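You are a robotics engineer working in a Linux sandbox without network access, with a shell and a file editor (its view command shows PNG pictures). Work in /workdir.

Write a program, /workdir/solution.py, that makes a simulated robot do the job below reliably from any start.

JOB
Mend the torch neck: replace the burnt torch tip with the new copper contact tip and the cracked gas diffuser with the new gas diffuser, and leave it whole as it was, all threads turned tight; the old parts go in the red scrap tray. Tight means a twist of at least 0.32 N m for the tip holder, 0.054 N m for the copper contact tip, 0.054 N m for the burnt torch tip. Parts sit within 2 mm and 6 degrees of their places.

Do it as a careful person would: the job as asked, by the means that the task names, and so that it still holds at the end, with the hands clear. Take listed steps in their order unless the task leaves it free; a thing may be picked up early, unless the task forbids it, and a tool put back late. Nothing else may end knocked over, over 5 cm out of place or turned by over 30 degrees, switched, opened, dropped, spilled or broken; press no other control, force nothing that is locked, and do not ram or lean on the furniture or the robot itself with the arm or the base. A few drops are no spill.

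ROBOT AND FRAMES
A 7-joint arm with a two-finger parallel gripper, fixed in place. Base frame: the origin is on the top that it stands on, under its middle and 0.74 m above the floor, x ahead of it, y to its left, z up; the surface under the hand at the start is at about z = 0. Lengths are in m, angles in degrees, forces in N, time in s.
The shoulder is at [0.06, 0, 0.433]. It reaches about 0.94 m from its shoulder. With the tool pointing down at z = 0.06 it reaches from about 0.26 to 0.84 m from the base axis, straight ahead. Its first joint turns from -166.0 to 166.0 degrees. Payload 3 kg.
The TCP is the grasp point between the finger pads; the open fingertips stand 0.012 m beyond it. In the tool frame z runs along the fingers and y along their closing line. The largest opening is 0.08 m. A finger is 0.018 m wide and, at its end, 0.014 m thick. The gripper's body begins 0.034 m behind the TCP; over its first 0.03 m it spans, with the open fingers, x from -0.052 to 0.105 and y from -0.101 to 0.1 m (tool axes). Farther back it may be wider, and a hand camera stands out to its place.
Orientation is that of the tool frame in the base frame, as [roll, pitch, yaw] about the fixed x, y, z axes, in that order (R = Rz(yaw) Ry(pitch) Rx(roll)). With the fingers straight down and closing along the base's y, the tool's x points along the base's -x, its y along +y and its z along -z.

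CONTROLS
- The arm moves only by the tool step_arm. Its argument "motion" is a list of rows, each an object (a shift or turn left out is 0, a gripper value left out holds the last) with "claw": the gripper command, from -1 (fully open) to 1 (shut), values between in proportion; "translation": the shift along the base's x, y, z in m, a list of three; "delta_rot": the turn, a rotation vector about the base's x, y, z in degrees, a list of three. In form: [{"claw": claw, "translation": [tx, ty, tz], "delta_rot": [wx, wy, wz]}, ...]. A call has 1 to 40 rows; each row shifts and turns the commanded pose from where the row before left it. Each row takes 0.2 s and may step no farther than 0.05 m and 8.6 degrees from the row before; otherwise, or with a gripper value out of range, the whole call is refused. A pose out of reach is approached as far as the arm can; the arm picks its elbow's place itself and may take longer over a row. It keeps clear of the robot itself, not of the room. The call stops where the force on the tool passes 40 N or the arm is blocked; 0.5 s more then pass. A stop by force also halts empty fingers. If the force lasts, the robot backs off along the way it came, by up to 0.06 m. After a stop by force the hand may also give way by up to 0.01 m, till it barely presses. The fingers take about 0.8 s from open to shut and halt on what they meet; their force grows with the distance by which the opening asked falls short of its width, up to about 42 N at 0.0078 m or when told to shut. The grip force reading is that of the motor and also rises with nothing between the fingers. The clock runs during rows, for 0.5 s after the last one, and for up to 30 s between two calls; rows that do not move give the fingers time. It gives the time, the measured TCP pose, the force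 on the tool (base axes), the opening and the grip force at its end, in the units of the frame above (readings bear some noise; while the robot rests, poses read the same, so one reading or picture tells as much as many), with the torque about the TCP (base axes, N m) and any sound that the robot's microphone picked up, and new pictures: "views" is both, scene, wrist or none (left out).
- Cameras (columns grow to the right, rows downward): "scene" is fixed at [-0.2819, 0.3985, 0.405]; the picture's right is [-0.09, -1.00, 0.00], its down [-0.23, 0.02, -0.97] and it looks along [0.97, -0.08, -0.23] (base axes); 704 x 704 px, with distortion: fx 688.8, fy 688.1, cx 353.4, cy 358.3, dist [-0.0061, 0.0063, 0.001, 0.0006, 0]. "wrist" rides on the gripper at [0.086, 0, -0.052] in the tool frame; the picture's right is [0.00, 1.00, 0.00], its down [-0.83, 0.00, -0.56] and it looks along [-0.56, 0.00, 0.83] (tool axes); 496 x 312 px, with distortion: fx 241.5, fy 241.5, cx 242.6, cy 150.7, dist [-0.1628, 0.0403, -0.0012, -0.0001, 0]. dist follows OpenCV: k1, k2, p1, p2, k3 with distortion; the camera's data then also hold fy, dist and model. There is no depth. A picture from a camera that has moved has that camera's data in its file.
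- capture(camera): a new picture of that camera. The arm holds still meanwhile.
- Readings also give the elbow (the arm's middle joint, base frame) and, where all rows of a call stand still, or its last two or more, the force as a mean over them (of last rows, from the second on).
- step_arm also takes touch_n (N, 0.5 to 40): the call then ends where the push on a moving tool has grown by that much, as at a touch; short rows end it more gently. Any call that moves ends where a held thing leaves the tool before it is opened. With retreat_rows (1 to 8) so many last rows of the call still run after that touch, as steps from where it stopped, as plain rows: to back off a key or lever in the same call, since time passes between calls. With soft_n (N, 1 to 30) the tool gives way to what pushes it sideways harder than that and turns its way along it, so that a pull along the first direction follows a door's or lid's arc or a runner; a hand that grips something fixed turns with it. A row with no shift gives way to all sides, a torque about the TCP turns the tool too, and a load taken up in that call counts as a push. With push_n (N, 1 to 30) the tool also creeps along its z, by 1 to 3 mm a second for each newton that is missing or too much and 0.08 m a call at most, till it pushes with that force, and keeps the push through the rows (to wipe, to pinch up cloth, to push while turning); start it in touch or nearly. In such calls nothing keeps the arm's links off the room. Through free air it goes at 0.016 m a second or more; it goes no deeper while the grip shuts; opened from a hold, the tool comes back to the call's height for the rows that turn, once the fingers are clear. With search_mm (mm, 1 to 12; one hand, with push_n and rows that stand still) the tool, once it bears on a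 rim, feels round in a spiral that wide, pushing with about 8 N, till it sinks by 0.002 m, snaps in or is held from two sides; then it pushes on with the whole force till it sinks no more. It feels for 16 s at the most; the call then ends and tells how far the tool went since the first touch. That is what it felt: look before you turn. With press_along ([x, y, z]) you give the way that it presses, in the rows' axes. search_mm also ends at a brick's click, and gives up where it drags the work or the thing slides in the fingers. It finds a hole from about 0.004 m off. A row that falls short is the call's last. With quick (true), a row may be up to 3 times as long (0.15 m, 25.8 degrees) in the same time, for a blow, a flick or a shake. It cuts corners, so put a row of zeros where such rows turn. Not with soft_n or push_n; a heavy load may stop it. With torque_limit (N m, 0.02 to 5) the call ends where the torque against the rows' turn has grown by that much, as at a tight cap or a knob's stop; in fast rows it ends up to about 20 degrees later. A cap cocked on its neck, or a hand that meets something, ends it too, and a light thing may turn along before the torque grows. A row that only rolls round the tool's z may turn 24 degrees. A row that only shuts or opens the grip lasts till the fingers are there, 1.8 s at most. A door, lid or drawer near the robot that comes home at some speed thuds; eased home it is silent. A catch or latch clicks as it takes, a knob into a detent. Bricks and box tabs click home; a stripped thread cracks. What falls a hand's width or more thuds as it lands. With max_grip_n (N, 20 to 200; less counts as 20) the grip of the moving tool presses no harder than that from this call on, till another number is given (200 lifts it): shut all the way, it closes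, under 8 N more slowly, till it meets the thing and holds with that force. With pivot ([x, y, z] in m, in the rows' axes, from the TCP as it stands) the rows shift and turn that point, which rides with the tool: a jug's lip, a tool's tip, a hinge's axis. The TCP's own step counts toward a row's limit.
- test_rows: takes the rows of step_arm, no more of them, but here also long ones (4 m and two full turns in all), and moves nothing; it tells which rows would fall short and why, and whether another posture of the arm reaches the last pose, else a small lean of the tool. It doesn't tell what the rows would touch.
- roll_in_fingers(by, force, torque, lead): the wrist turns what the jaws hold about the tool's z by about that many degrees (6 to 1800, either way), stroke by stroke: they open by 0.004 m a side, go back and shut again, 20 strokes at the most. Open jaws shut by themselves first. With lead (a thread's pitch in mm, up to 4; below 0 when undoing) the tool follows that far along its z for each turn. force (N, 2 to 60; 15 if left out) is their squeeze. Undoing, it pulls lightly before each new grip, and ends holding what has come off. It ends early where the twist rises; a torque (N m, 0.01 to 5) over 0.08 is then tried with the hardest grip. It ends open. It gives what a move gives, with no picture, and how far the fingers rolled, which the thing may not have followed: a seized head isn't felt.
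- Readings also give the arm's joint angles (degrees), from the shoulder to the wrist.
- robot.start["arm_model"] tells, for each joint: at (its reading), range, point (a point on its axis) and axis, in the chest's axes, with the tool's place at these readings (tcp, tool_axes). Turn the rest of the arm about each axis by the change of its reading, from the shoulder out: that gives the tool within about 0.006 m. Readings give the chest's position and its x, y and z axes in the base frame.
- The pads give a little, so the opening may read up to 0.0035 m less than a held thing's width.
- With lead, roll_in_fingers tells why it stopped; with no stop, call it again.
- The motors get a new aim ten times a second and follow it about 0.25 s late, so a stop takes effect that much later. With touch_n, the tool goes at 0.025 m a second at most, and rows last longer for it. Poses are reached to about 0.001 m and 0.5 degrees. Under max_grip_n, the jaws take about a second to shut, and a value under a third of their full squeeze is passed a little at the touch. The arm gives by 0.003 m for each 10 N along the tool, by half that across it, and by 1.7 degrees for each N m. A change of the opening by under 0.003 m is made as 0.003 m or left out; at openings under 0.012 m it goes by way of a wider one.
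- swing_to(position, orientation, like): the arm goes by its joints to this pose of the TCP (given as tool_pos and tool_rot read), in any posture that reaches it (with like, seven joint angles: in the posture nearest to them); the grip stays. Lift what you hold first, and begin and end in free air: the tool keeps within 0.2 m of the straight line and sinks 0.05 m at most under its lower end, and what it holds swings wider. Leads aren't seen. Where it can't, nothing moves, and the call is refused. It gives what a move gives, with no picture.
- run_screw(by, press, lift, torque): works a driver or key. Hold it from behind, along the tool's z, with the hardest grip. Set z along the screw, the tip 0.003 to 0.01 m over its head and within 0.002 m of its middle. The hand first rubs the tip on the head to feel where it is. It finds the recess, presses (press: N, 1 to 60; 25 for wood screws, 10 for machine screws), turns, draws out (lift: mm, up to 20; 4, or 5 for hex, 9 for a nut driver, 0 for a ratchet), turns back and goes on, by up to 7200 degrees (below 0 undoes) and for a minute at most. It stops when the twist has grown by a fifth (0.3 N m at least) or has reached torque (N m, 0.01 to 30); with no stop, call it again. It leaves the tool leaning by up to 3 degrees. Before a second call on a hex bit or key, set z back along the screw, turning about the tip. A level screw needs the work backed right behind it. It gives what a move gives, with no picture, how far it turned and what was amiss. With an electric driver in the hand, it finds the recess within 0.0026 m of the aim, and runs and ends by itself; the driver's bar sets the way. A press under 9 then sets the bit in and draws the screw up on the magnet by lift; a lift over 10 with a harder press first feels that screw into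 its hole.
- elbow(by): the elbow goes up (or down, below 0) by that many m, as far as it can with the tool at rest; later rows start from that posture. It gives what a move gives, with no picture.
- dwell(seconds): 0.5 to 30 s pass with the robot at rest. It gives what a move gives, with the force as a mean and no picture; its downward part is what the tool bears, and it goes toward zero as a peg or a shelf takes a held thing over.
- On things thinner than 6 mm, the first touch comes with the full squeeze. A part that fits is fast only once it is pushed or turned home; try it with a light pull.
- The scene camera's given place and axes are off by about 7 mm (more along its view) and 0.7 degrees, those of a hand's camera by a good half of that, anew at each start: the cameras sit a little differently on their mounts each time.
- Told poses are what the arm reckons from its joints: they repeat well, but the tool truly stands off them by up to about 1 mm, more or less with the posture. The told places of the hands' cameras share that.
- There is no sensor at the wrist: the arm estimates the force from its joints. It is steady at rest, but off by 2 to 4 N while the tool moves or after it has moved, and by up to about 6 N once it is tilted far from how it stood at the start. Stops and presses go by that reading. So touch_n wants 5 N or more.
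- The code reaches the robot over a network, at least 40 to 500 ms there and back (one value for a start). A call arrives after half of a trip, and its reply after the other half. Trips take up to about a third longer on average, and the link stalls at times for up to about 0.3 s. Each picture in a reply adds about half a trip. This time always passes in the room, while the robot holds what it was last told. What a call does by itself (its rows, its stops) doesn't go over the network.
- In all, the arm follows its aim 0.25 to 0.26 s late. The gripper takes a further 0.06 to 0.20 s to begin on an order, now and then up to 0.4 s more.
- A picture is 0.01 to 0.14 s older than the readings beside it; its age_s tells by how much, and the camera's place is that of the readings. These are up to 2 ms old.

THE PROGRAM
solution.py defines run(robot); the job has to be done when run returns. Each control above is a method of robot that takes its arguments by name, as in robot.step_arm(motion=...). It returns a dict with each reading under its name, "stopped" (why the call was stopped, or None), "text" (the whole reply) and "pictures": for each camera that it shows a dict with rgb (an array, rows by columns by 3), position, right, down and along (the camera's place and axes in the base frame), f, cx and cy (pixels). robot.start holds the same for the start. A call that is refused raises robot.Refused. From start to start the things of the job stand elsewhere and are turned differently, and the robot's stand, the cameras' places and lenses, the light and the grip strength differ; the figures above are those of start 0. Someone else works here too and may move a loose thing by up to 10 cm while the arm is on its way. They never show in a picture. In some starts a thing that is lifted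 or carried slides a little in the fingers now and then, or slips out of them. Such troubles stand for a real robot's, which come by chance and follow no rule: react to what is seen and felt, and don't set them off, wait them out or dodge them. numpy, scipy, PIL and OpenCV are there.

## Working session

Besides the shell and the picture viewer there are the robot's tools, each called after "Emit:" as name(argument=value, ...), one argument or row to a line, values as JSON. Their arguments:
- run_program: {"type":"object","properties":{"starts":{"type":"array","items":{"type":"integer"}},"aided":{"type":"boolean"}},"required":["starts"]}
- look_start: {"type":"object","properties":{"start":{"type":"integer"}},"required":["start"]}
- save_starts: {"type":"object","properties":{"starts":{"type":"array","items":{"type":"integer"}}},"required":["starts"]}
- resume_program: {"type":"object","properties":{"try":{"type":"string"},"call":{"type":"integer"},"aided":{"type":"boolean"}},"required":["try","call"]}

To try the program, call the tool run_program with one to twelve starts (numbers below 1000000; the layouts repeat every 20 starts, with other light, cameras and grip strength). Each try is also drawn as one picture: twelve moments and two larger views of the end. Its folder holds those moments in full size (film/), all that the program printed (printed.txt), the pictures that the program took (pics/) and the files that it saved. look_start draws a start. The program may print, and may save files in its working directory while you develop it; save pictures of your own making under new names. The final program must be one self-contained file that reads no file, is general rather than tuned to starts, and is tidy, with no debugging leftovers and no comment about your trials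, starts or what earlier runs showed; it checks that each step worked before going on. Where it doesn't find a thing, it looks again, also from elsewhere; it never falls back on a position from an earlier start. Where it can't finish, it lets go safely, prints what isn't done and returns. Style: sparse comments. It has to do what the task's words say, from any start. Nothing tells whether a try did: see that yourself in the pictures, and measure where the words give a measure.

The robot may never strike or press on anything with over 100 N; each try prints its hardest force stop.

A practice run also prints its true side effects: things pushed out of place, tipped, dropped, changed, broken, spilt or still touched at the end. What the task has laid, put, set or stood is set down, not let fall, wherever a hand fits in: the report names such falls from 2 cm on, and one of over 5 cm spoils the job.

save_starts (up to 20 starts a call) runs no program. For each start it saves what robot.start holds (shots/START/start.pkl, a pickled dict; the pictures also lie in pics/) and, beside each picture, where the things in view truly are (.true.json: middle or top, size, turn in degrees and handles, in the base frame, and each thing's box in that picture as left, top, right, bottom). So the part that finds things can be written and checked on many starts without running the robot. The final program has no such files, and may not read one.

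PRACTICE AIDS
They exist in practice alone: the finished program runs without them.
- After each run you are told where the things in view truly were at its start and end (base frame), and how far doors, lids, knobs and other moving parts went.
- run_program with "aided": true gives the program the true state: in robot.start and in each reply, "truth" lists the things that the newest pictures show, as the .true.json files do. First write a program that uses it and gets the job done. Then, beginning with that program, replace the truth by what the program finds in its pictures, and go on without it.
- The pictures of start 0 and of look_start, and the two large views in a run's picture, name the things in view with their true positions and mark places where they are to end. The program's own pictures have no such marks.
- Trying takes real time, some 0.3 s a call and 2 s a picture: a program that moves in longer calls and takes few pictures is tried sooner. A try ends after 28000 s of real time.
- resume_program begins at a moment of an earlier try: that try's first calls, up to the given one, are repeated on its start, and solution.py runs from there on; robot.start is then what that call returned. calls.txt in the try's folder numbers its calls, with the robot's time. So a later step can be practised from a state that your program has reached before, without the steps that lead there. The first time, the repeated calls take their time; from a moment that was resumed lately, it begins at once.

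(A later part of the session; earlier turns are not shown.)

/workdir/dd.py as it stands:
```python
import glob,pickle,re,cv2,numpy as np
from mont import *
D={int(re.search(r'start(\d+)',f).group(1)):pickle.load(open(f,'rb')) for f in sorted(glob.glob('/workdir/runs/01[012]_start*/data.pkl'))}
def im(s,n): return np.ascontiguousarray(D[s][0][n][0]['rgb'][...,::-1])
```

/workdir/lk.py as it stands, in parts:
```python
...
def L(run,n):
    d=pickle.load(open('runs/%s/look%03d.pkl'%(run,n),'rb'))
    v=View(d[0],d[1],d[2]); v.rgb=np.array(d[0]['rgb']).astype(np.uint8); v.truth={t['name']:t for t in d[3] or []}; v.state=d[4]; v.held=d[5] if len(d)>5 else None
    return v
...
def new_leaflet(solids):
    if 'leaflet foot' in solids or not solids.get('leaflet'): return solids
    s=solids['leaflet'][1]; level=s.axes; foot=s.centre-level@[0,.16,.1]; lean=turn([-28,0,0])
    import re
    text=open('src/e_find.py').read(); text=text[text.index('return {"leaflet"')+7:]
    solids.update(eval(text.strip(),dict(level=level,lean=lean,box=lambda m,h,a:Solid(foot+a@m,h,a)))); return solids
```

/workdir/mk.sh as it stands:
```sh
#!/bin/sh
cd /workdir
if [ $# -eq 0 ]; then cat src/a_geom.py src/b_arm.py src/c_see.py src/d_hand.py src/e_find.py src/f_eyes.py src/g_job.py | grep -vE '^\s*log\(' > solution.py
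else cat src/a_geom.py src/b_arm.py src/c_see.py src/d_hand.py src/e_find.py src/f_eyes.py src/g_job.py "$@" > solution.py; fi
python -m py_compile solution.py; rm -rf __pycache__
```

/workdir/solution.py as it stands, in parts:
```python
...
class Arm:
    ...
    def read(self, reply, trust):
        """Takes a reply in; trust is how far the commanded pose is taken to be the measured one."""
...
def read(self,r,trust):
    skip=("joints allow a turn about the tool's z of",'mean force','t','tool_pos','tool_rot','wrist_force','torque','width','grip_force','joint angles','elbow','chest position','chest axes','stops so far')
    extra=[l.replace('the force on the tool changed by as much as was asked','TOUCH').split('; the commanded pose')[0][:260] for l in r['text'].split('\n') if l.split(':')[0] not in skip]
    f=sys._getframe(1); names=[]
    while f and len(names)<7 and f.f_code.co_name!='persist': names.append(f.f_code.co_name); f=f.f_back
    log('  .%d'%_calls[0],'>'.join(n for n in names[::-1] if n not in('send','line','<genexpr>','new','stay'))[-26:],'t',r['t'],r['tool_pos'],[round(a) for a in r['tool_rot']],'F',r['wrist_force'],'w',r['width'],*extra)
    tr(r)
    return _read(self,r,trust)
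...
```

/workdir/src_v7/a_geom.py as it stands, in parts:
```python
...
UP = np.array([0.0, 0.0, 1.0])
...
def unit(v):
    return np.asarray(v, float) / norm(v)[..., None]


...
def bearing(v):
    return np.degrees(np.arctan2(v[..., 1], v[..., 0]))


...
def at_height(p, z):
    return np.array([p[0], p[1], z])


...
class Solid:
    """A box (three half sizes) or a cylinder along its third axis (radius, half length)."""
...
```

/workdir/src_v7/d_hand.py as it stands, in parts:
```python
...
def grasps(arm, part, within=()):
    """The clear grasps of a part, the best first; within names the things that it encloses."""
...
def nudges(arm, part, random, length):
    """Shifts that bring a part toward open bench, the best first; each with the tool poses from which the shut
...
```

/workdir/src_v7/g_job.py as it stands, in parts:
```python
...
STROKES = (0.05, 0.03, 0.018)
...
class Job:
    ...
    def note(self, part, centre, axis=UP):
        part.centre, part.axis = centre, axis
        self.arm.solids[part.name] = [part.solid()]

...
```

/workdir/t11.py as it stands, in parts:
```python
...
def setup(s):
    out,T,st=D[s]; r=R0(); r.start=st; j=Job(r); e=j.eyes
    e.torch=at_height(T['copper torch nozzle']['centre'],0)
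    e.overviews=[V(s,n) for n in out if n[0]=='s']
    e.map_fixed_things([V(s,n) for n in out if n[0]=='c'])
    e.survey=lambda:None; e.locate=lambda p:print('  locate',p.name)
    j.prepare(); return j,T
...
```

```bash
cd /workdir; ./sm.sh runs/047_start{555,535,521,541,534,522} | cut -c1-420; sed -n '/===== fit_nozzle/,$p' runs/047_start555/log.txt | grep -E "TRUE NOZ|press|felt|mount left|after" | tail -16 | cut -c1-190
```

```text
047_start555 !swing.9 cal 10 0.21 #remove_n #scrap -900 -580 tray 0.94 #scrap tray 1.03 #tighten_ 1T 
 fit_diff meas/1 st 0.9 m 19.5 a -0.4 f 0.8 #fit_tip meas?/1 st 0.1 meas?/1 st 0.9 meas?/1 st 1.0 meas/1 st 0.6 m 0.4 a 0.4 900 567T 2T f 1.0 #fit_nozz meas/1 st 0.6 m 14.8 a 14.8 f 1.5
047_start535 !swing.10 cal 10 0.24 #remove_n #scrap -900 -580 tray 0.93 #scrap tray 1.03 #tighten_ 1T 
 fit_diff meas/1 st 1.2 m 0.0 a 0.0 f 0.8 #fit_tip meas?/1 st 0.3 meas/1 st 0.2 m 0.4 a 0.4 900 529T 16T f 0.8 #fit_nozz meas/1 st 0.3 m 14.0 a 14.0 f 0.8
047_start521 cal 10 0.23 #remove_n #scrap -900 -610 tray 0.88 #scrap tray 1.01 #tighten_ 240 22T 
 fit_diff meas/1 st 0.6 m 20.6 a 0.9 f 0.6 #fit_tip meas?/1 st 2.3 meas/1 st 0.5 m -0.1 a -0.1 900 555T 23T f 0.7 #fit_nozz meas/1 st 0.5 m 15.4 a 15.4 f 0.3
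047_start541 !swing.10 cal 10 0.30 #remove_n #scrap -900 -610 tray 0.89 #scrap tray 1.02 #tighten_ 31T 
 fit_diff meas/1 st 0.4 m 0.1 a 0.1 f 0.9 #fit_tip meas?/1 st 2.5 meas/1 st 0.2 m 0.1 a 0.1 900 529T 2T f 0.7 #fit_nozz meas/1 st 0.5 m 7.6 a 7.6 f 0.7
047_start534 cal 10 0.22 #remove_n #scrap -900 -630 tray 0.98 #scrap tray 1.03 #tighten_ 12T 
 fit_diff meas/1 st 1.1 !thud.115 SLIDE DIF [-0.3, 14.2, 129.8] **DROPPED new diffuser meas/1 st 1.0 m 0.3 a 0.3 f 0.9 #fit_tip meas/1 st 0.3 m -0.5 a -0.5 900 565T 61T f 1.0 #fit_nozz meas/1 st 0.4 m 7.1 a 7.1 f 0.5
047_start522 cal 10 0.21 #remove_n !thud.44 SLIDE NOZ [-8.9, 73.6, 153.1] **DROPPED nozzle meas/1 #scrap -900 -660 tray 0.81 #scrap tray 1.02 #tighten_ 159T 
 fit_diff meas/1 st 1.1 m 20.6 a 0.7 f 0.5 #fit_tip meas/1 st 0.2 m 0.7 a 0.6 900 523T 2T f 0.7 #fit_nozz meas/1 st 0.2 m 13.3 a 13.3 f 0.6
     TRUE NOZ [0.566, 0.212, 0.193] yaw -55.0 tilt 0 inhand err [ 1.1 -0.7  0.4]
     TRUE NOZ [0.566, 0.212, 0.152] yaw -55.0 tilt 0 inhand err [ 1.6 -0.5  0.8]
     TRUE NOZ [0.566, 0.212, 0.115] yaw -55.0 tilt 0 inhand err [ 1.5 -0.7  0.8]
mount left 0.0148
after search 0.0148
  .263 fit_nozzle>press t 776.2 [0.5674, 0.2137, 0.1213] [180, 0, -135] F [0.9, 2.1, 9.7] w 0.0264
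     TRUE NOZ [0.567, 0.213, 0.108] yaw -56.0 tilt 2 inhand err [ 0.8 -0.2  0.3]
  .264 fit_nozzle>press t 778.4 [0.5676, 0.2142, 0.1152] [180, 0, -135] F [-5.2, -1.0, 21.8] w 0.0264 heard: snap
     TRUE NOZ [0.567, 0.213, 0.102] yaw -57.0 tilt 3 inhand err [ 1.3 -0.4  0.2]
  .265 fit_nozzle>press t 779.5 [0.5675, 0.2141, 0.1152] [-180, 0, -135] F [-3.2, 1.5, 18.7] w 0.0264
  .266 fit_nozzle>press t 780.9 [0.5672, 0.214, 0.1152] [-180, 0, -135] F [3.8, 2.3, 0.8] w 0.0264
     TRUE NOZ [0.566, 0.213, 0.102] yaw -57.0 tilt 2 inhand err [1.6 0.1 0.2]
     TRUE NOZ [0.566, 0.212, 0.102] yaw -57.0 tilt 2
     TRUE NOZ [0.566, 0.213, 0.102] yaw -57.0 tilt 2
felt 0.14 0.0015
     TRUE NOZ [0.566, 0.212, 0.102] yaw -57.0 tilt 1
```

```bash
cd /workdir; cat > t38.py <<'E'
from t11 import *
import time
def trial(tag,j,p):
    t0=time.time(); G=grasps(j.arm,p); out=[]
    for length in STROKES:
        hit=next(((s,ps) for s,ps in nudges(j.arm,p,np.random.default_rng(0),length) if ps),None)
        out.append(hit and ('way %.0f'%bearing(hit[0]),len(hit[1]),hit[1][0].opening))
        if hit: break
    print(tag,len(G),'grasps',out,'%.0fs'%(time.time()-t0),flush=True)
def load(run,n,lay):
    j,T=setup(lay); v=L(run,n); j.arm.solids=new_leaflet({k:[Solid(*s) for s in x] for k,x in v.state[1].items()}); j.eyes.torch=v.state[0]; return j
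if sys.argv[1]=='a':
    j=load('032_start144',38,4); j.note(j.new_tip,np.array([0.7171,0.2668,0.0057]),unit([0.9959,0.0906,0])); trial('tip at leaflet foot',j,j.new_tip)
    j=load('040_start304',23,4); j.note(j.new_tip,np.array([0.7478,0.3442,0.0057]),unit([0.1547,-0.988,0])); trial('tip beside leaflet',j,j.new_tip)
else:
    j,T=setup(3); t=j.eyes.tray
    j.note(j.nozzle,at_height(t.centre+t.axes@[0,-0.0705,0],0.0135),t.axes[:,0]); trial('nozzle along tray wall',j,j.nozzle)
    j,T=setup(3); s=j.arm.solids['stand'][0]
    j.note(j.new_diffuser,at_height(s.centre+s.axes@[0,-0.031,0],0.0175),UP); trial('diffuser against block',j,j.new_diffuser)
    j,T=setup(2); s=j.arm.solids['stand'][0]
    j.note(j.new_tip,at_height(s.centre+s.axes@[0.035,0,0],0.0137),s.axes[:,1]); trial('tip against block end',j,j.new_tip)
E
OMP_NUM_THREADS=1 python t38.py a & OMP_NUM_THREADS=1 python t38.py b; wait
```

```text
nozzle along tray wall 0 grasps [('way -1', 12, np.float64(0.0))] 14s
tip at leaflet foot 0 grasps [('way -152', 1, np.float64(0.08))] 64s
diffuser against block 0 grasps [('way -22', 12, np.float64(0.08))] 68s
tip against block end 0 grasps [('way 135', 12, np.float64(0.08))] 99s
tip beside leaflet 0 grasps [None, None, None] 224s
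```

```bash
cd /workdir && ./mk.sh && cp solution.py final_v7.py && wc -l solution.py && grep -nE "(^|[^.])log\(|pickle|open\(|truth|__import__" solution.py; awk 'length>120' solution.py; grep -n "#" solution.py | cut -c1-130; python - <<'E'
import ast,re
s=open('/workdir/solution.py').read(); t=ast.parse(s)
names=[n.name for n in ast.walk(t) if isinstance(n,(ast.FunctionDef,ast.ClassDef))]+[x.id for n in t.body if isinstance(n,ast.Assign) for g in n.targets for x in ast.walk(g) if isinstance(x,ast.Name)]
print('unused:',[n for n in names if len(re.findall(r'\b'+n+r'\b',s))<2])
E
ls runs | sed 's/.*start//' | sort -n | uniq | awk '$1>=600' | tr '\n' ' '
```

```text
1843 solution.py
31:# ---------------------------------------------------------------- geometry
257:# ---------------------------------------------------------------- motion
508:# ---------------------------------------------------------------- pictures
774:# ---------------------------------------------------------------- parts and grasps
949:# ---------------------------------------------------------------- the fixed things
1028:# ---------------------------------------------------------------- looking
1398:# ---------------------------------------------------------------- handling
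1727:    # The steps
1794:        # It can swing between the pads as it goes home; a grip across the first one stands it straight.
unused: ['run']
618 
```

Emit:
run_program(
  starts=[700,701,702,703,704,705,706,707,708,709],
)

```text
start 700: the program ran to its end; ended at 762 s after 231 calls; force stops 0; side effects: none; picture: runs/048_start700/film.png
truly, at the start (base frame, m): new gas diffuser middle [0.492, 0.162, 0.01], turned -93.0 degrees; copper contact tip middle [0.448, 0.183, 0.006], turned -113.0 degrees; copper torch nozzle middle [0.495, 0.283, 0.101], turned -135.0 degrees; scrap top [0.636, 0.438, 0.004], turned -135.0 degrees
truly, at the end (base frame, m): copper contact tip middle [0.495, 0.283, 0.119], turned -16.0 degrees; copper torch nozzle middle [0.496, 0.283, 0.101], turned -45.0 degrees; burnt torch tip middle [0.633, 0.408, 0.023], turned -40.0 degrees; cracked gas diffuser middle [0.641, 0.471, 0.014], turned -135.0 degrees; scrap top [0.637, 0.439, 0.004], turned -135.0 degrees; red scrap tray middle [0.637, 0.439, 0.015], turned -135.0 degrees; torch leaflet middle [0.616, 0.027, 0.133], turned -144.0 degrees
The torch neck is mended.

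start 701: the program ran to its end; ended at 797 s after 243 calls; force stops 0; side effects: none; picture: runs/048_start701/film.png
truly, at the start (base frame, m): new gas diffuser middle [0.751, -0.052, 0.01], turned -89.0 degrees; copper contact tip middle [0.647, 0.084, 0.014], turned -47.0 degrees; copper torch nozzle middle [0.6, 0.1, 0.101], turned 0.0 degrees; scrap top [0.39, 0.09, 0.004], turned 0.0 degrees
truly, at the end (base frame, m): copper contact tip middle [0.6, 0.1, 0.119], turned -85.0 degrees; copper torch nozzle middle [0.6, 0.1, 0.101], turned 48.0 degrees; burnt torch tip middle [0.365, 0.068, 0.023], turned 111.0 degrees; cracked gas diffuser middle [0.415, 0.11, 0.014], turned -21.0 degrees; scrap top [0.39, 0.09, 0.004], turned 0.0 degrees; red scrap tray middle [0.39, 0.09, 0.015], turned 0.0 degrees; torch leaflet middle [0.56, 0.389, 0.133], turned 0.0 degrees
The torch neck is mended.

start 702: the program ran to its end; ended at 677 s after 222 calls; force stops 0; side effects: none; picture: runs/048_start702/film.png
truly, at the start (base frame, m): new gas diffuser middle [0.43, 0.607, 0.01], turned -55.0 degrees; copper contact tip middle [0.502, 0.455, 0.006], turned 14.0 degrees; copper torch nozzle middle [0.353, 0.495, 0.101], turned 45.0 degrees; burnt torch tip middle [0.353, 0.495, 0.119], turned 45.0 degrees; scrap top [0.212, 0.339, 0.004], turned 45.0 degrees; torch leaflet middle [0.113, 0.694, 0.133], turned 49.0 degrees
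truly, at the end (base frame, m): copper contact tip middle [0.353, 0.495, 0.119], turned -32.0 degrees; copper torch nozzle middle [0.354, 0.495, 0.101], turned 91.0 degrees; burnt torch tip middle [0.207, 0.309, 0.023], turned -56.0 degrees; cracked gas diffuser middle [0.214, 0.372, 0.014], turned 75.0 degrees; scrap top [0.211, 0.339, 0.004], turned 45.0 degrees; red scrap tray middle [0.211, 0.339, 0.015], turned 45.0 degrees; torch leaflet middle [0.113, 0.694, 0.133], turned 49.0 degrees
The torch neck is mended.

start 703: the program ran to its end; ended at 761 s after 260 calls; force stops 0; side effects: none; picture: runs/048_start703/film.png
truly, at the start (base frame, m): new gas diffuser middle [0.66, 0.126, 0.01], turned -106.0 degrees; copper contact tip middle [0.736, 0.335, 0.006], turned 48.0 degrees; copper torch nozzle middle [0.55, 0.1, 0.101], turned 0.0 degrees; scrap top [0.34, 0.09, 0.004], turned 0.0 degrees
truly, at the end (base frame, m): copper contact tip middle [0.55, 0.1, 0.119], turned -94.0 degrees; copper torch nozzle middle [0.551, 0.1, 0.101], turned 70.0 degrees; burnt torch tip middle [0.317, 0.07, 0.023], turned 110.0 degrees; cracked gas diffuser middle [0.368, 0.108, 0.014], turned 149.0 degrees; scrap top [0.34, 0.09, 0.004], turned 0.0 degrees; torch leaflet middle [0.437, 0.302, 0.133], turned 9.0 degrees; red scrap tray middle [0.34, 0.09, 0.015], turned 0.0 degrees
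The torch neck is mended.

start 704: the program ran to its end; ended at 736 s after 257 calls; force stops 0; side effects: none; picture: runs/048_start704/film.png
truly, at the start (base frame, m): new gas diffuser middle [0.746, 0.023, 0.01], turned -164.0 degrees; copper contact tip middle [0.792, 0.284, 0.006], turned 98.0 degrees; copper torch nozzle middle [0.55, 0.15, 0.101], turned 0.0 degrees; burnt torch tip middle [0.55, 0.15, 0.119], turned 0.0 degrees; scrap top [0.34, 0.14, 0.004], turned 0.0 degrees; red scrap tray middle [0.34, 0.14, 0.015], turned 0.0 degrees
truly, at the end (base frame, m): copper contact tip middle [0.55, 0.15, 0.119], turned -86.0 degrees; copper torch nozzle middle [0.551, 0.15, 0.101], turned 58.0 degrees; burnt torch tip middle [0.316, 0.118, 0.023], turned -70.0 degrees; cracked gas diffuser middle [0.365, 0.16, 0.014], turned -10.0 degrees; scrap top [0.34, 0.14, 0.004], turned 0.0 degrees; torch leaflet middle [0.521, 0.352, 0.133], turned 5.0 degrees; red scrap tray middle [0.34, 0.14, 0.015], turned 0.0 degrees
The torch neck is mended.

start 705: the program ran to its end; ended at 698 s after 221 calls; force stops 0; side effects: none; picture: runs/048_start705/film.png
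truly, at the start (base frame, m): new gas diffuser middle [0.602, 0.168, 0.01], turned 14.0 degrees; copper contact tip middle [0.723, 0.327, 0.006], turned -103.0 degrees; copper torch nozzle middle [0.5, 0.2, 0.101], turned 0.0 degrees; burnt torch tip middle [0.5, 0.2, 0.119], turned 0.0 degrees; scrap top [0.29, 0.19, 0.004], turned 0.0 degrees; red scrap tray middle [0.29, 0.19, 0.015], turned 0.0 degrees; torch leaflet middle [0.364, 0.434, 0.133], turned 10.0 degrees
truly, at the end (base frame, m): copper contact tip middle [0.5, 0.2, 0.119], turned -67.0 degrees; copper torch nozzle middle [0.5, 0.199, 0.101], turned 59.0 degrees; burnt torch tip middle [0.314, 0.208, 0.023], turned -90.0 degrees; cracked gas diffuser middle [0.315, 0.161, 0.014], turned 10.0 degrees; scrap top [0.29, 0.19, 0.004], turned 0.0 degrees; torch leaflet middle [0.364, 0.434, 0.133], turned 10.0 degrees; red scrap tray middle [0.29, 0.19, 0.015], turned 0.0 degrees
The torch neck is mended.

start 706: the program ran to its end; ended at 736 s after 241 calls; force stops 0; side effects: none; picture: runs/048_start706/film.png
truly, at the start (base frame, m): new gas diffuser middle [0.516, 0.095, 0.01], turned 15.0 degrees; copper contact tip middle [0.651, 0.225, 0.006], turned -120.0 degrees; copper torch nozzle middle [0.566, 0.283, 0.101], turned -135.0 degrees; scrap top [0.707, 0.438, 0.004], turned -135.0 degrees
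truly, at the end (base frame, m): copper contact tip middle [0.566, 0.283, 0.119], turned 137.0 degrees; copper torch nozzle middle [0.566, 0.283, 0.101], turned -45.0 degrees; burnt torch tip middle [0.704, 0.407, 0.023], turned -44.0 degrees; cracked gas diffuser middle [0.669, 0.443, 0.014], turned -136.0 degrees; scrap top [0.707, 0.439, 0.004], turned -135.0 degrees; red scrap tray middle [0.707, 0.439, 0.015], turned -135.0 degrees; torch leaflet middle [0.696, 0.021, 0.133], turned -143.0 degrees
The torch neck is mended.

start 707: the program ran to its end; ended at 788 s after 241 calls; force stops 0; side effects: none; picture: runs/048_start707/film.png
truly, at the start (base frame, m): new gas diffuser middle [0.746, 0.221, 0.01], turned 9.0 degrees; copper contact tip middle [0.44, 0.229, 0.006], turned 36.0 degrees; copper torch nozzle middle [0.6, 0.15, 0.101], turned 0.0 degrees; scrap top [0.39, 0.14, 0.004], turned 0.0 degrees; torch leaflet middle [0.706, 0.408, 0.133], turned 7.0 degrees; red scrap tray middle [0.39, 0.14, 0.015], turned 0.0 degrees
truly, at the end (base frame, m): copper contact tip middle [0.6, 0.15, 0.119], turned -68.0 degrees; copper torch nozzle middle [0.6, 0.15, 0.101], turned 53.0 degrees; burnt torch tip middle [0.367, 0.12, 0.023], turned 121.0 degrees; cracked gas diffuser middle [0.417, 0.16, 0.014], turned -39.0 degrees; scrap top [0.39, 0.14, 0.004], turned 0.0 degrees; red scrap tray middle [0.39, 0.14, 0.015], turned 0.0 degrees; torch leaflet middle [0.706, 0.408, 0.133], turned 7.0 degrees
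The new diffuser slipped from the fingers.
The torch neck is mended.

start 708: the program ran to its end; ended at 717 s after 234 calls; force stops 0; side effects: none; picture: runs/048_start708/film.png
truly, at the start (base frame, m): new gas diffuser middle [0.366, 0.268, 0.01], turned 31.0 degrees; copper contact tip middle [0.418, 0.557, 0.006], turned -20.0 degrees; copper torch nozzle middle [0.424, 0.353, 0.101], turned -135.0 degrees; scrap top [0.566, 0.509, 0.004], turned -135.0 degrees
truly, at the end (base frame, m): copper contact tip middle [0.424, 0.353, 0.119], turned 119.0 degrees; copper torch nozzle middle [0.425, 0.353, 0.101], turned -45.0 degrees; burnt torch tip middle [0.564, 0.478, 0.023], turned -54.0 degrees; cracked gas diffuser middle [0.571, 0.542, 0.014], turned -144.0 degrees; scrap top [0.566, 0.509, 0.004], turned -135.0 degrees; torch leaflet middle [0.528, 0.167, 0.133], turned -146.0 degrees; red scrap tray middle [0.566, 0.509, 0.015], turned -135.0 degrees
The new diffuser slipped from the fingers.
The torch neck is mended.

start 709: the program ran to its end; ended at 687 s after 220 calls; force stops 0; side effects: none; picture: runs/048_start709/film.png
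truly, at the start (base frame, m): new gas diffuser middle [0.582, 0.573, 0.01], turned -89.0 degrees; copper contact tip middle [0.27, 0.589, 0.006], turned 176.0 degrees; copper torch nozzle middle [0.353, 0.495, 0.101], turned 45.0 degrees; scrap top [0.212, 0.339, 0.004], turned 45.0 degrees; torch leaflet middle [0.058, 0.601, 0.133], turned 52.0 degrees
truly, at the end (base frame, m): copper contact tip middle [0.353, 0.495, 0.119], turned -41.0 degrees; copper torch nozzle middle [0.353, 0.495, 0.101], turned 95.0 degrees; burnt torch tip middle [0.21, 0.307, 0.023], turned -54.0 degrees; cracked gas diffuser middle [0.215, 0.371, 0.014], turned 74.0 degrees; scrap top [0.214, 0.342, 0.004], turned 45.0 degrees; red scrap tray middle [0.214, 0.342, 0.015], turned 45.0 degrees; torch leaflet middle [0.058, 0.601, 0.133], turned 52.0 degrees
The torch neck is mended.
```

Emit:
run_program(
  starts=[710,711,712,713,714,715,716,717,718,719],
)

```text
start 710: the program ran to its end; ended at 706 s after 231 calls; force stops 0; side effects: none; picture: runs/049_start710/film.png
truly, at the start (base frame, m): new gas diffuser middle [0.734, 0.131, 0.01], turned -143.0 degrees; copper contact tip middle [0.593, -0.122, 0.006], turned 114.0 degrees; copper torch nozzle middle [0.6, 0.05, 0.101], turned 0.0 degrees; scrap top [0.39, 0.04, 0.004], turned 0.0 degrees; torch leaflet middle [0.605, 0.317, 0.133], turned -17.0 degrees
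truly, at the end (base frame, m): copper contact tip middle [0.6, 0.05, 0.119], turned -79.0 degrees; copper torch nozzle middle [0.6, 0.05, 0.101], turned 60.0 degrees; burnt torch tip middle [0.365, 0.02, 0.023], turned 100.0 degrees; cracked gas diffuser middle [0.416, 0.061, 0.014], turned -10.0 degrees; scrap top [0.39, 0.04, 0.004], turned 0.0 degrees; torch leaflet middle [0.605, 0.317, 0.133], turned -17.0 degrees; red scrap tray middle [0.39, 0.04, 0.015], turned 0.0 degrees
The torch neck is mended.

start 711: the program ran to its end; ended at 678 s after 227 calls; force stops 0; side effects: none; picture: runs/049_start711/film.png
truly, at the start (base frame, m): new gas diffuser middle [0.754, 0.092, 0.01], turned -40.0 degrees; copper contact tip middle [0.487, -0.132, 0.006], turned 117.0 degrees; copper torch nozzle middle [0.55, 0.05, 0.101], turned 0.0 degrees; burnt torch tip middle [0.55, 0.05, 0.119], turned 0.0 degrees; scrap top [0.34, 0.04, 0.004], turned 0.0 degrees
truly, at the end (base frame, m): copper contact tip middle [0.55, 0.05, 0.119], turned -80.0 degrees; copper torch nozzle middle [0.551, 0.05, 0.101], turned 60.0 degrees; burnt torch tip middle [0.317, 0.019, 0.023], turned -78.0 degrees; cracked gas diffuser middle [0.368, 0.061, 0.014], turned 10.0 degrees; scrap top [0.34, 0.04, 0.004], turned 0.0 degrees; red scrap tray middle [0.34, 0.04, 0.015], turned 0.0 degrees; torch leaflet middle [0.577, 0.339, 0.133], turned 1.0 degrees
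The torch neck is mended.

start 712: the program ran to its end; ended at 856 s after 236 calls; force stops 0; side effects: none; picture: runs/049_start712/film.png
truly, at the start (base frame, m): new gas diffuser middle [0.656, 0.109, 0.01], turned -66.0 degrees; copper contact tip middle [0.622, 0.217, 0.006], turned 43.0 degrees; copper torch nozzle middle [0.55, 0.1, 0.101], turned 0.0 degrees; burnt torch tip middle [0.55, 0.1, 0.119], turned 0.0 degrees; scrap top [0.34, 0.09, 0.004], turned 0.0 degrees; red scrap tray middle [0.34, 0.09, 0.015], turned 0.0 degrees
truly, at the end (base frame, m): copper contact tip middle [0.55, 0.1, 0.119], turned -79.0 degrees; copper torch nozzle middle [0.551, 0.1, 0.101], turned 100.0 degrees; burnt torch tip middle [0.314, 0.072, 0.023], turned 100.0 degrees; cracked gas diffuser middle [0.364, 0.11, 0.014], turned -51.0 degrees; scrap top [0.34, 0.09, 0.004], turned 0.0 degrees; torch leaflet middle [0.531, 0.358, 0.133], turned 2.0 degrees; red scrap tray middle [0.34, 0.09, 0.015], turned 0.0 degrees
The torch neck is mended.

start 713: the program ran to its end; ended at 747 s after 246 calls; force stops 0; side effects: none; picture: runs/049_start713/film.png
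truly, at the start (base frame, m): new gas diffuser middle [0.419, 0.299, 0.01], turned 44.0 degrees; copper contact tip middle [0.694, 0.163, 0.006], turned -143.0 degrees; copper torch nozzle middle [0.6, 0.1, 0.101], turned 180.0 degrees; scrap top [0.81, 0.11, 0.004], turned 180.0 degrees
truly, at the end (base frame, m): copper contact tip middle [0.6, 0.1, 0.119], turned 113.0 degrees; copper torch nozzle middle [0.601, 0.1, 0.101], turned -103.0 degrees; burnt torch tip middle [0.788, 0.088, 0.023], turned -99.0 degrees; cracked gas diffuser middle [0.787, 0.139, 0.014], turned 149.0 degrees; scrap top [0.81, 0.11, 0.004], turned -180.0 degrees; torch leaflet middle [0.514, -0.134, 0.133], turned 170.0 degrees; red scrap tray middle [0.81, 0.11, 0.015], turned -180.0 degrees
The new diffuser slipped from the fingers.
The torch neck is mended.

start 714: the program ran to its end; ended at 812 s after 247 calls; force stops 0; side effects: none; picture: runs/049_start714/film.png
truly, at the start (base frame, m): new gas diffuser middle [0.832, 0.058, 0.01], turned -178.0 degrees; copper contact tip middle [0.624, 0.127, 0.006], turned -74.0 degrees; copper torch nozzle middle [0.55, 0.05, 0.101], turned 0.0 degrees; burnt torch tip middle [0.55, 0.05, 0.119], turned 0.0 degrees; scrap top [0.34, 0.04, 0.004], turned 0.0 degrees; red scrap tray middle [0.34, 0.04, 0.015], turned 0.0 degrees
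truly, at the end (base frame, m): copper contact tip middle [0.55, 0.05, 0.119], turned -72.0 degrees; copper torch nozzle middle [0.55, 0.049, 0.101], turned 80.0 degrees; burnt torch tip middle [0.366, 0.058, 0.023], turned 170.0 degrees; cracked gas diffuser middle [0.316, 0.06, 0.014], turned 10.0 degrees; scrap top [0.34, 0.04, 0.004], turned 0.0 degrees; red scrap tray middle [0.34, 0.04, 0.015], turned 0.0 degrees; torch leaflet middle [0.64, 0.324, 0.133], turned 9.0 degrees
The nozzle slipped from the fingers.
The torch neck is mended.

start 715: the program ran to its end; ended at 778 s after 245 calls; force stops 0; side effects: none; picture: runs/049_start715/film.png
truly, at the start (base frame, m): new gas diffuser middle [0.682, 0.202, 0.01], turned -35.0 degrees; copper contact tip middle [0.496, 0.186, 0.011], turned -139.0 degrees; copper torch nozzle middle [0.566, 0.212, 0.101], turned -135.0 degrees; scrap top [0.707, 0.368, 0.004], turned -135.0 degrees; red scrap tray middle [0.707, 0.368, 0.015], turned -135.0 degrees
truly, at the end (base frame, m): copper contact tip middle [0.566, 0.212, 0.119], turned 111.0 degrees; copper torch nozzle middle [0.567, 0.212, 0.101], turned -50.0 degrees; burnt torch tip middle [0.707, 0.335, 0.023], turned -35.0 degrees; cracked gas diffuser middle [0.712, 0.4, 0.014], turned -134.0 degrees; scrap top [0.707, 0.368, 0.004], turned -135.0 degrees; torch leaflet middle [0.798, 0.064, 0.133], turned -143.0 degrees; red scrap tray middle [0.707, 0.368, 0.015], turned -135.0 degrees
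The torch neck is mended.

start 716: the program ran to its end; ended at 683 s after 228 calls; force stops 0; side effects: none; picture: runs/049_start716/film.png
truly, at the start (base frame, m): new gas diffuser middle [0.319, 0.344, 0.01], turned -94.0 degrees; copper contact tip middle [0.249, 0.279, 0.006], turned -1.0 degrees; copper torch nozzle middle [0.2, 0.6, 0.101], turned -90.0 degrees; burnt torch tip middle [0.2, 0.6, 0.119], turned -90.0 degrees; scrap top [0.19, 0.81, 0.004], turned -90.0 degrees
truly, at the end (base frame, m): copper contact tip middle [0.2, 0.6, 0.119], turned 164.0 degrees; copper torch nozzle middle [0.2, 0.601, 0.101], turned 0.0 degrees; burnt torch tip middle [0.177, 0.75, 0.01], turned 139.0 degrees; cracked gas diffuser middle [0.16, 0.784, 0.014], turned -100.0 degrees; scrap top [0.19, 0.803, 0.004], turned -90.0 degrees; torch leaflet middle [0.376, 0.705, 0.133], turned -95.0 degrees; red scrap tray middle [0.19, 0.803, 0.015], turned -90.0 degrees
The torch neck is mended.

start 717: the program ran to its end; ended at 652 s after 209 calls; force stops 0; side effects: none; picture: runs/049_start717/film.png
truly, at the start (base frame, m): new gas diffuser middle [0.448, 0.029, 0.01], turned -25.0 degrees; copper contact tip middle [0.704, 0.214, 0.006], turned -131.0 degrees; copper torch nozzle middle [0.6, 0.2, 0.101], turned 0.0 degrees; burnt torch tip middle [0.6, 0.2, 0.119], turned 0.0 degrees; scrap top [0.39, 0.19, 0.004], turned 0.0 degrees; red scrap tray middle [0.39, 0.19, 0.015], turned 0.0 degrees
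truly, at the end (base frame, m): copper contact tip middle [0.6, 0.2, 0.119], turned -71.0 degrees; copper torch nozzle middle [0.6, 0.2, 0.101], turned 43.0 degrees; burnt torch tip middle [0.367, 0.17, 0.023], turned -86.0 degrees; cracked gas diffuser middle [0.417, 0.21, 0.014], turned 10.0 degrees; scrap top [0.39, 0.19, 0.004], turned 0.0 degrees; torch leaflet middle [0.649, 0.46, 0.133], turned 19.0 degrees; red scrap tray middle [0.39, 0.19, 0.015], turned 0.0 degrees
The torch neck is mended.

start 718: the program ran to its end; ended at 868 s after 268 calls; force stops 0; side effects: none; picture: runs/049_start718/film.png
truly, at the start (base frame, m): new gas diffuser middle [0.512, 0.219, 0.01], turned -11.0 degrees; copper contact tip middle [0.606, 0.127, 0.014], turned 171.0 degrees; copper torch nozzle middle [0.6, 0.1, 0.101], turned 180.0 degrees; scrap top [0.81, 0.11, 0.004], turned 180.0 degrees; torch leaflet middle [0.619, -0.171, 0.133], turned -176.0 degrees
truly, at the end (base frame, m): copper contact tip middle [0.6, 0.1, 0.119], turned 106.0 degrees; copper torch nozzle middle [0.601, 0.1, 0.101], turned -77.0 degrees; burnt torch tip middle [0.788, 0.089, 0.023], turned -130.0 degrees; cracked gas diffuser middle [0.788, 0.139, 0.014], turned 149.0 degrees; scrap top [0.811, 0.11, 0.004], turned -180.0 degrees; torch leaflet middle [0.619, -0.171, 0.133], turned -176.0 degrees; red scrap tray middle [0.811, 0.11, 0.015], turned -180.0 degrees
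The torch neck is mended.

start 719: the program ran to its end; ended at 674 s after 217 calls; force stops 0; side effects: none; picture: runs/049_start719/film.png
truly, at the start (base frame, m): new gas diffuser middle [0.65, 0.196, 0.01], turned -126.0 degrees; copper contact tip middle [0.599, 0.12, 0.006], turned -46.0 degrees; copper torch nozzle middle [0.5, 0.05, 0.101], turned 0.0 degrees; burnt torch tip middle [0.5, 0.05, 0.119], turned 0.0 degrees; scrap top [0.29, 0.04, 0.004], turned 0.0 degrees; torch leaflet middle [0.518, 0.353, 0.133], turned -6.0 degrees; red scrap tray middle [0.29, 0.04, 0.015], turned 0.0 degrees
truly, at the end (base frame, m): copper contact tip middle [0.5, 0.05, 0.119], turned -74.0 degrees; copper torch nozzle middle [0.501, 0.05, 0.101], turned 70.0 degrees; burnt torch tip middle [0.315, 0.06, 0.023], turned 121.0 degrees; cracked gas diffuser middle [0.336, 0.041, 0.014], turned 49.0 degrees; scrap top [0.29, 0.04, 0.004], turned 0.0 degrees; red scrap tray middle [0.29, 0.04, 0.015], turned 0.0 degrees; torch leaflet middle [0.518, 0.353, 0.133], turned -6.0 degrees
The torch neck is mended.
```

```bash
cd /workdir; cmp solution.py final_v7.py
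```

```text
(no output)
```

```bash
cd /workdir && ls runs/049_start713/film | tr '\n' ' '; python - <<'E'
import cv2,numpy as np,glob,json
ends={'048_start707':(0.6,0.15),'048_start708':(0.424,0.353),'049_start713':(0.6,0.1),'049_start714':(0.55,0.05),'049_start716':(0.2,0.6),'049_start718':(0.6,0.1)}
top=[];bot=[]
for r,(x,y) in ends.items():
    f=cv2.imread(f'runs/{r}/film.png'); e=cv2.resize(f[600:1000,642:1278],(424,267)); cv2.putText(e,r[-3:]+' end',(5,18),0,.6,(255,255,255),2); top.append(e)
    best=None
    for p in sorted(glob.glob(f'runs/{r}/pics/*_wrist.json'))[-12:]:
        c=json.load(open(p)); d=np.array([x,y,0.1])-c['position']; z=d@c['along']
        if z<0.04: continue
        u=c['cx']+c['f']*(d@c['right'])/z; v=c['cy']+c['f']*(d@c['down'])/z
        if 15<u<480 and 15<v<297: best=(p,int(u),int(v))
    if best:
        im=cv2.copyMakeBorder(cv2.imread(best[0][:-4]+'png'),100,100,100,100,0)[best[2]+45:best[2]+155,best[1]+12:best[1]+188]
        im=cv2.resize(im,(424,267),interpolation=cv2.INTER_CUBIC); cv2.putText(im,r[-3:]+' '+best[0][-14:-11],(5,18),0,.6,(255,255,255),2)
    else: im=np.zeros((267,424,3),np.uint8)
    bot.append(im)
cv2.imwrite('v/a.png',np.vstack([np.hstack(top[:3]),np.hstack(bot[:3]),np.hstack(top[3:]),np.hstack(bot[3:])]))
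E
cmp solution.py runs/049_start719/solution.py && echo same
```

```text
00_0s.png 01_24s.png 02_53s.png 03_75s.png 04_95s.png 05_214s.png 06_271s.png 07_321s.png 08_388s.png 09_471s.png 10_647s.png 11_747s.png same
```

View /workdir/v/a.png

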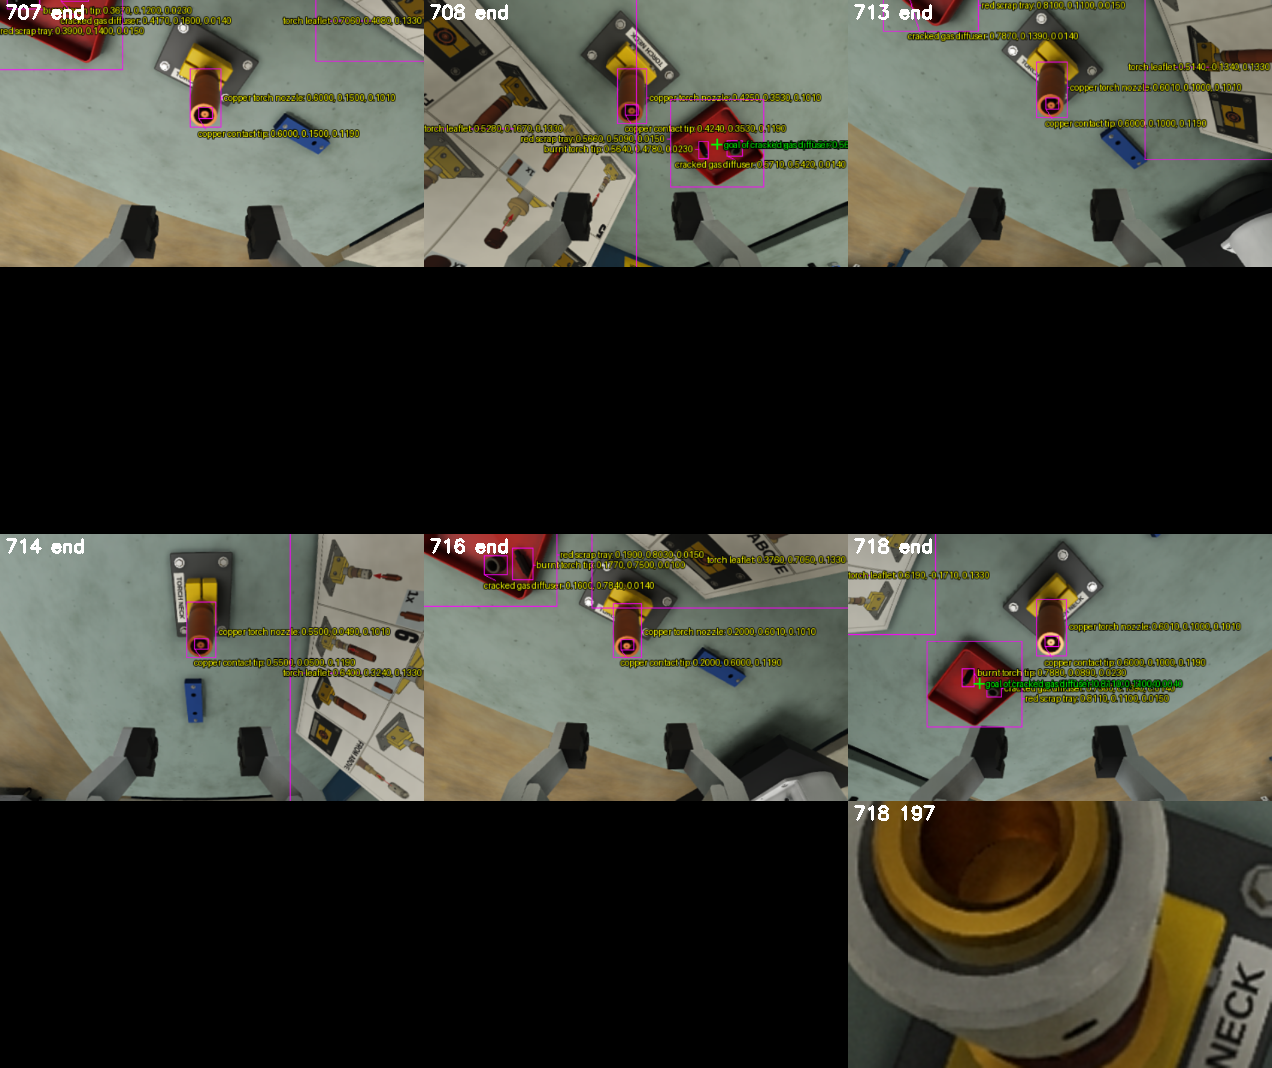

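```bash
cd /workdir && python - <<'E'
import cv2,numpy as np,glob
rows=[]
for r in ('048_start707','048_start708','049_start713'):
    fs=sorted(glob.glob(f'runs/{r}/film/*.png')); ims=[cv2.imread(f) for f in fs]
    a=ims[-1].astype(float); m=((a[...,2]>110)&(a[...,1]>0.62*a[...,2])&(a[...,0]<0.28*a[...,2])).astype(np.uint8)
    n,l,st,c=cv2.connectedComponentsWithStats(m); 
    order=sorted(range(1,n),key=lambda i:-st[i,4]*min(st[i,2],st[i,3])/max(st[i,2],st[i,3])); x,y=c[order[0]].astype(int)
    row=[]
    for k in (0,8,9,10,11):
        im=cv2.resize(cv2.copyMakeBorder(ims[k],100,100,100,100,0)[y+15:y+135,x+55:x+145],(255,340),interpolation=cv2.INTER_CUBIC)
        cv2.putText(im,r[-3:]+' '+fs[k].split('_')[-1][:-4],(5,18),0,.6,(255,255,255),2); row.append(im)
    rows.append(np.hstack(row))
cv2.imwrite('v/a.png',np.vstack(rows))
E
```

```text
(no output)
```

View /workdir/v/a.png

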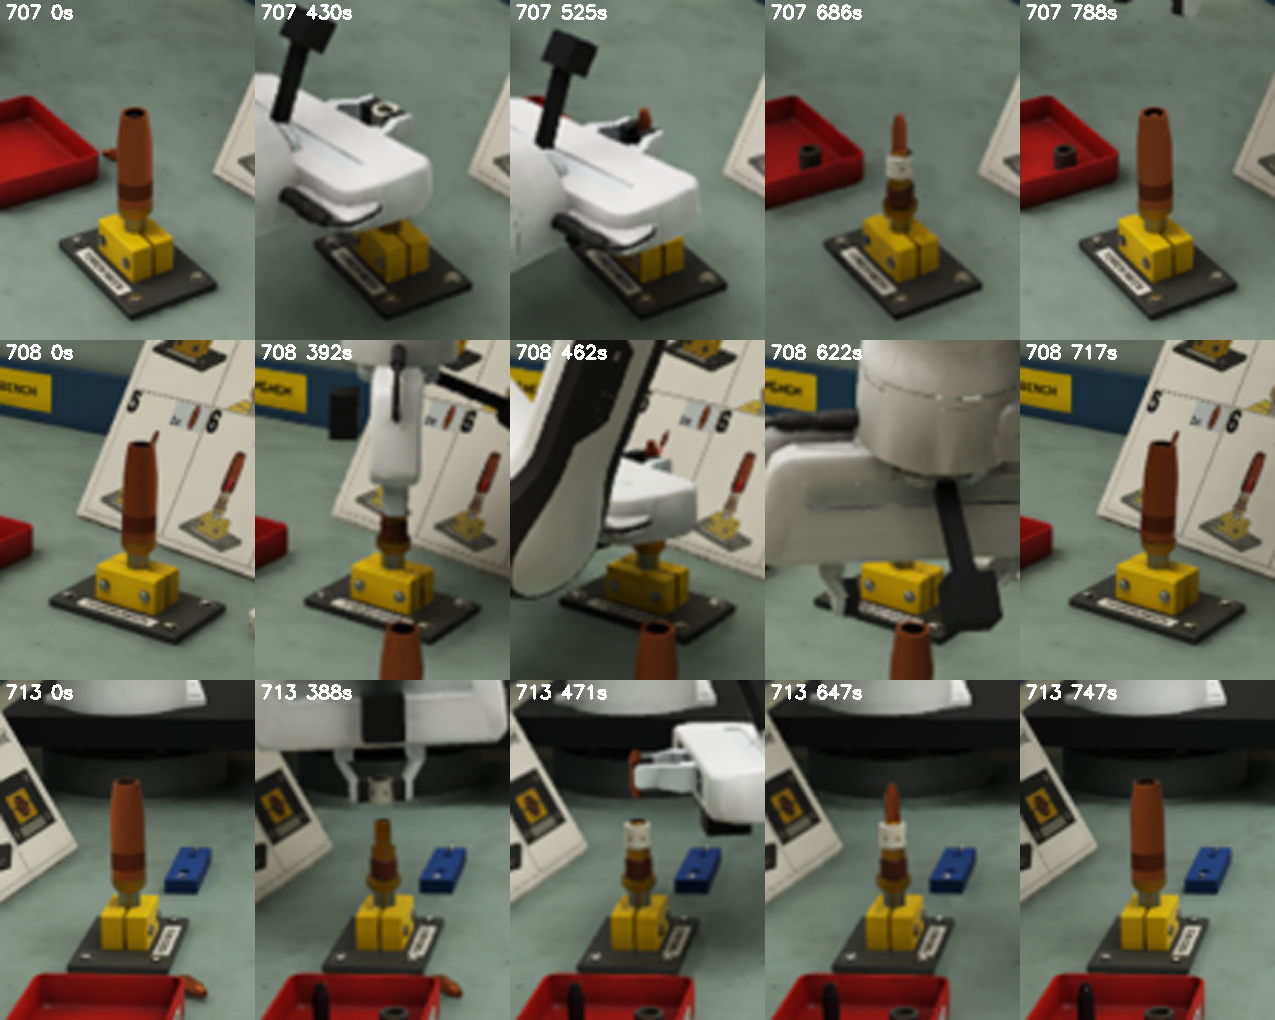

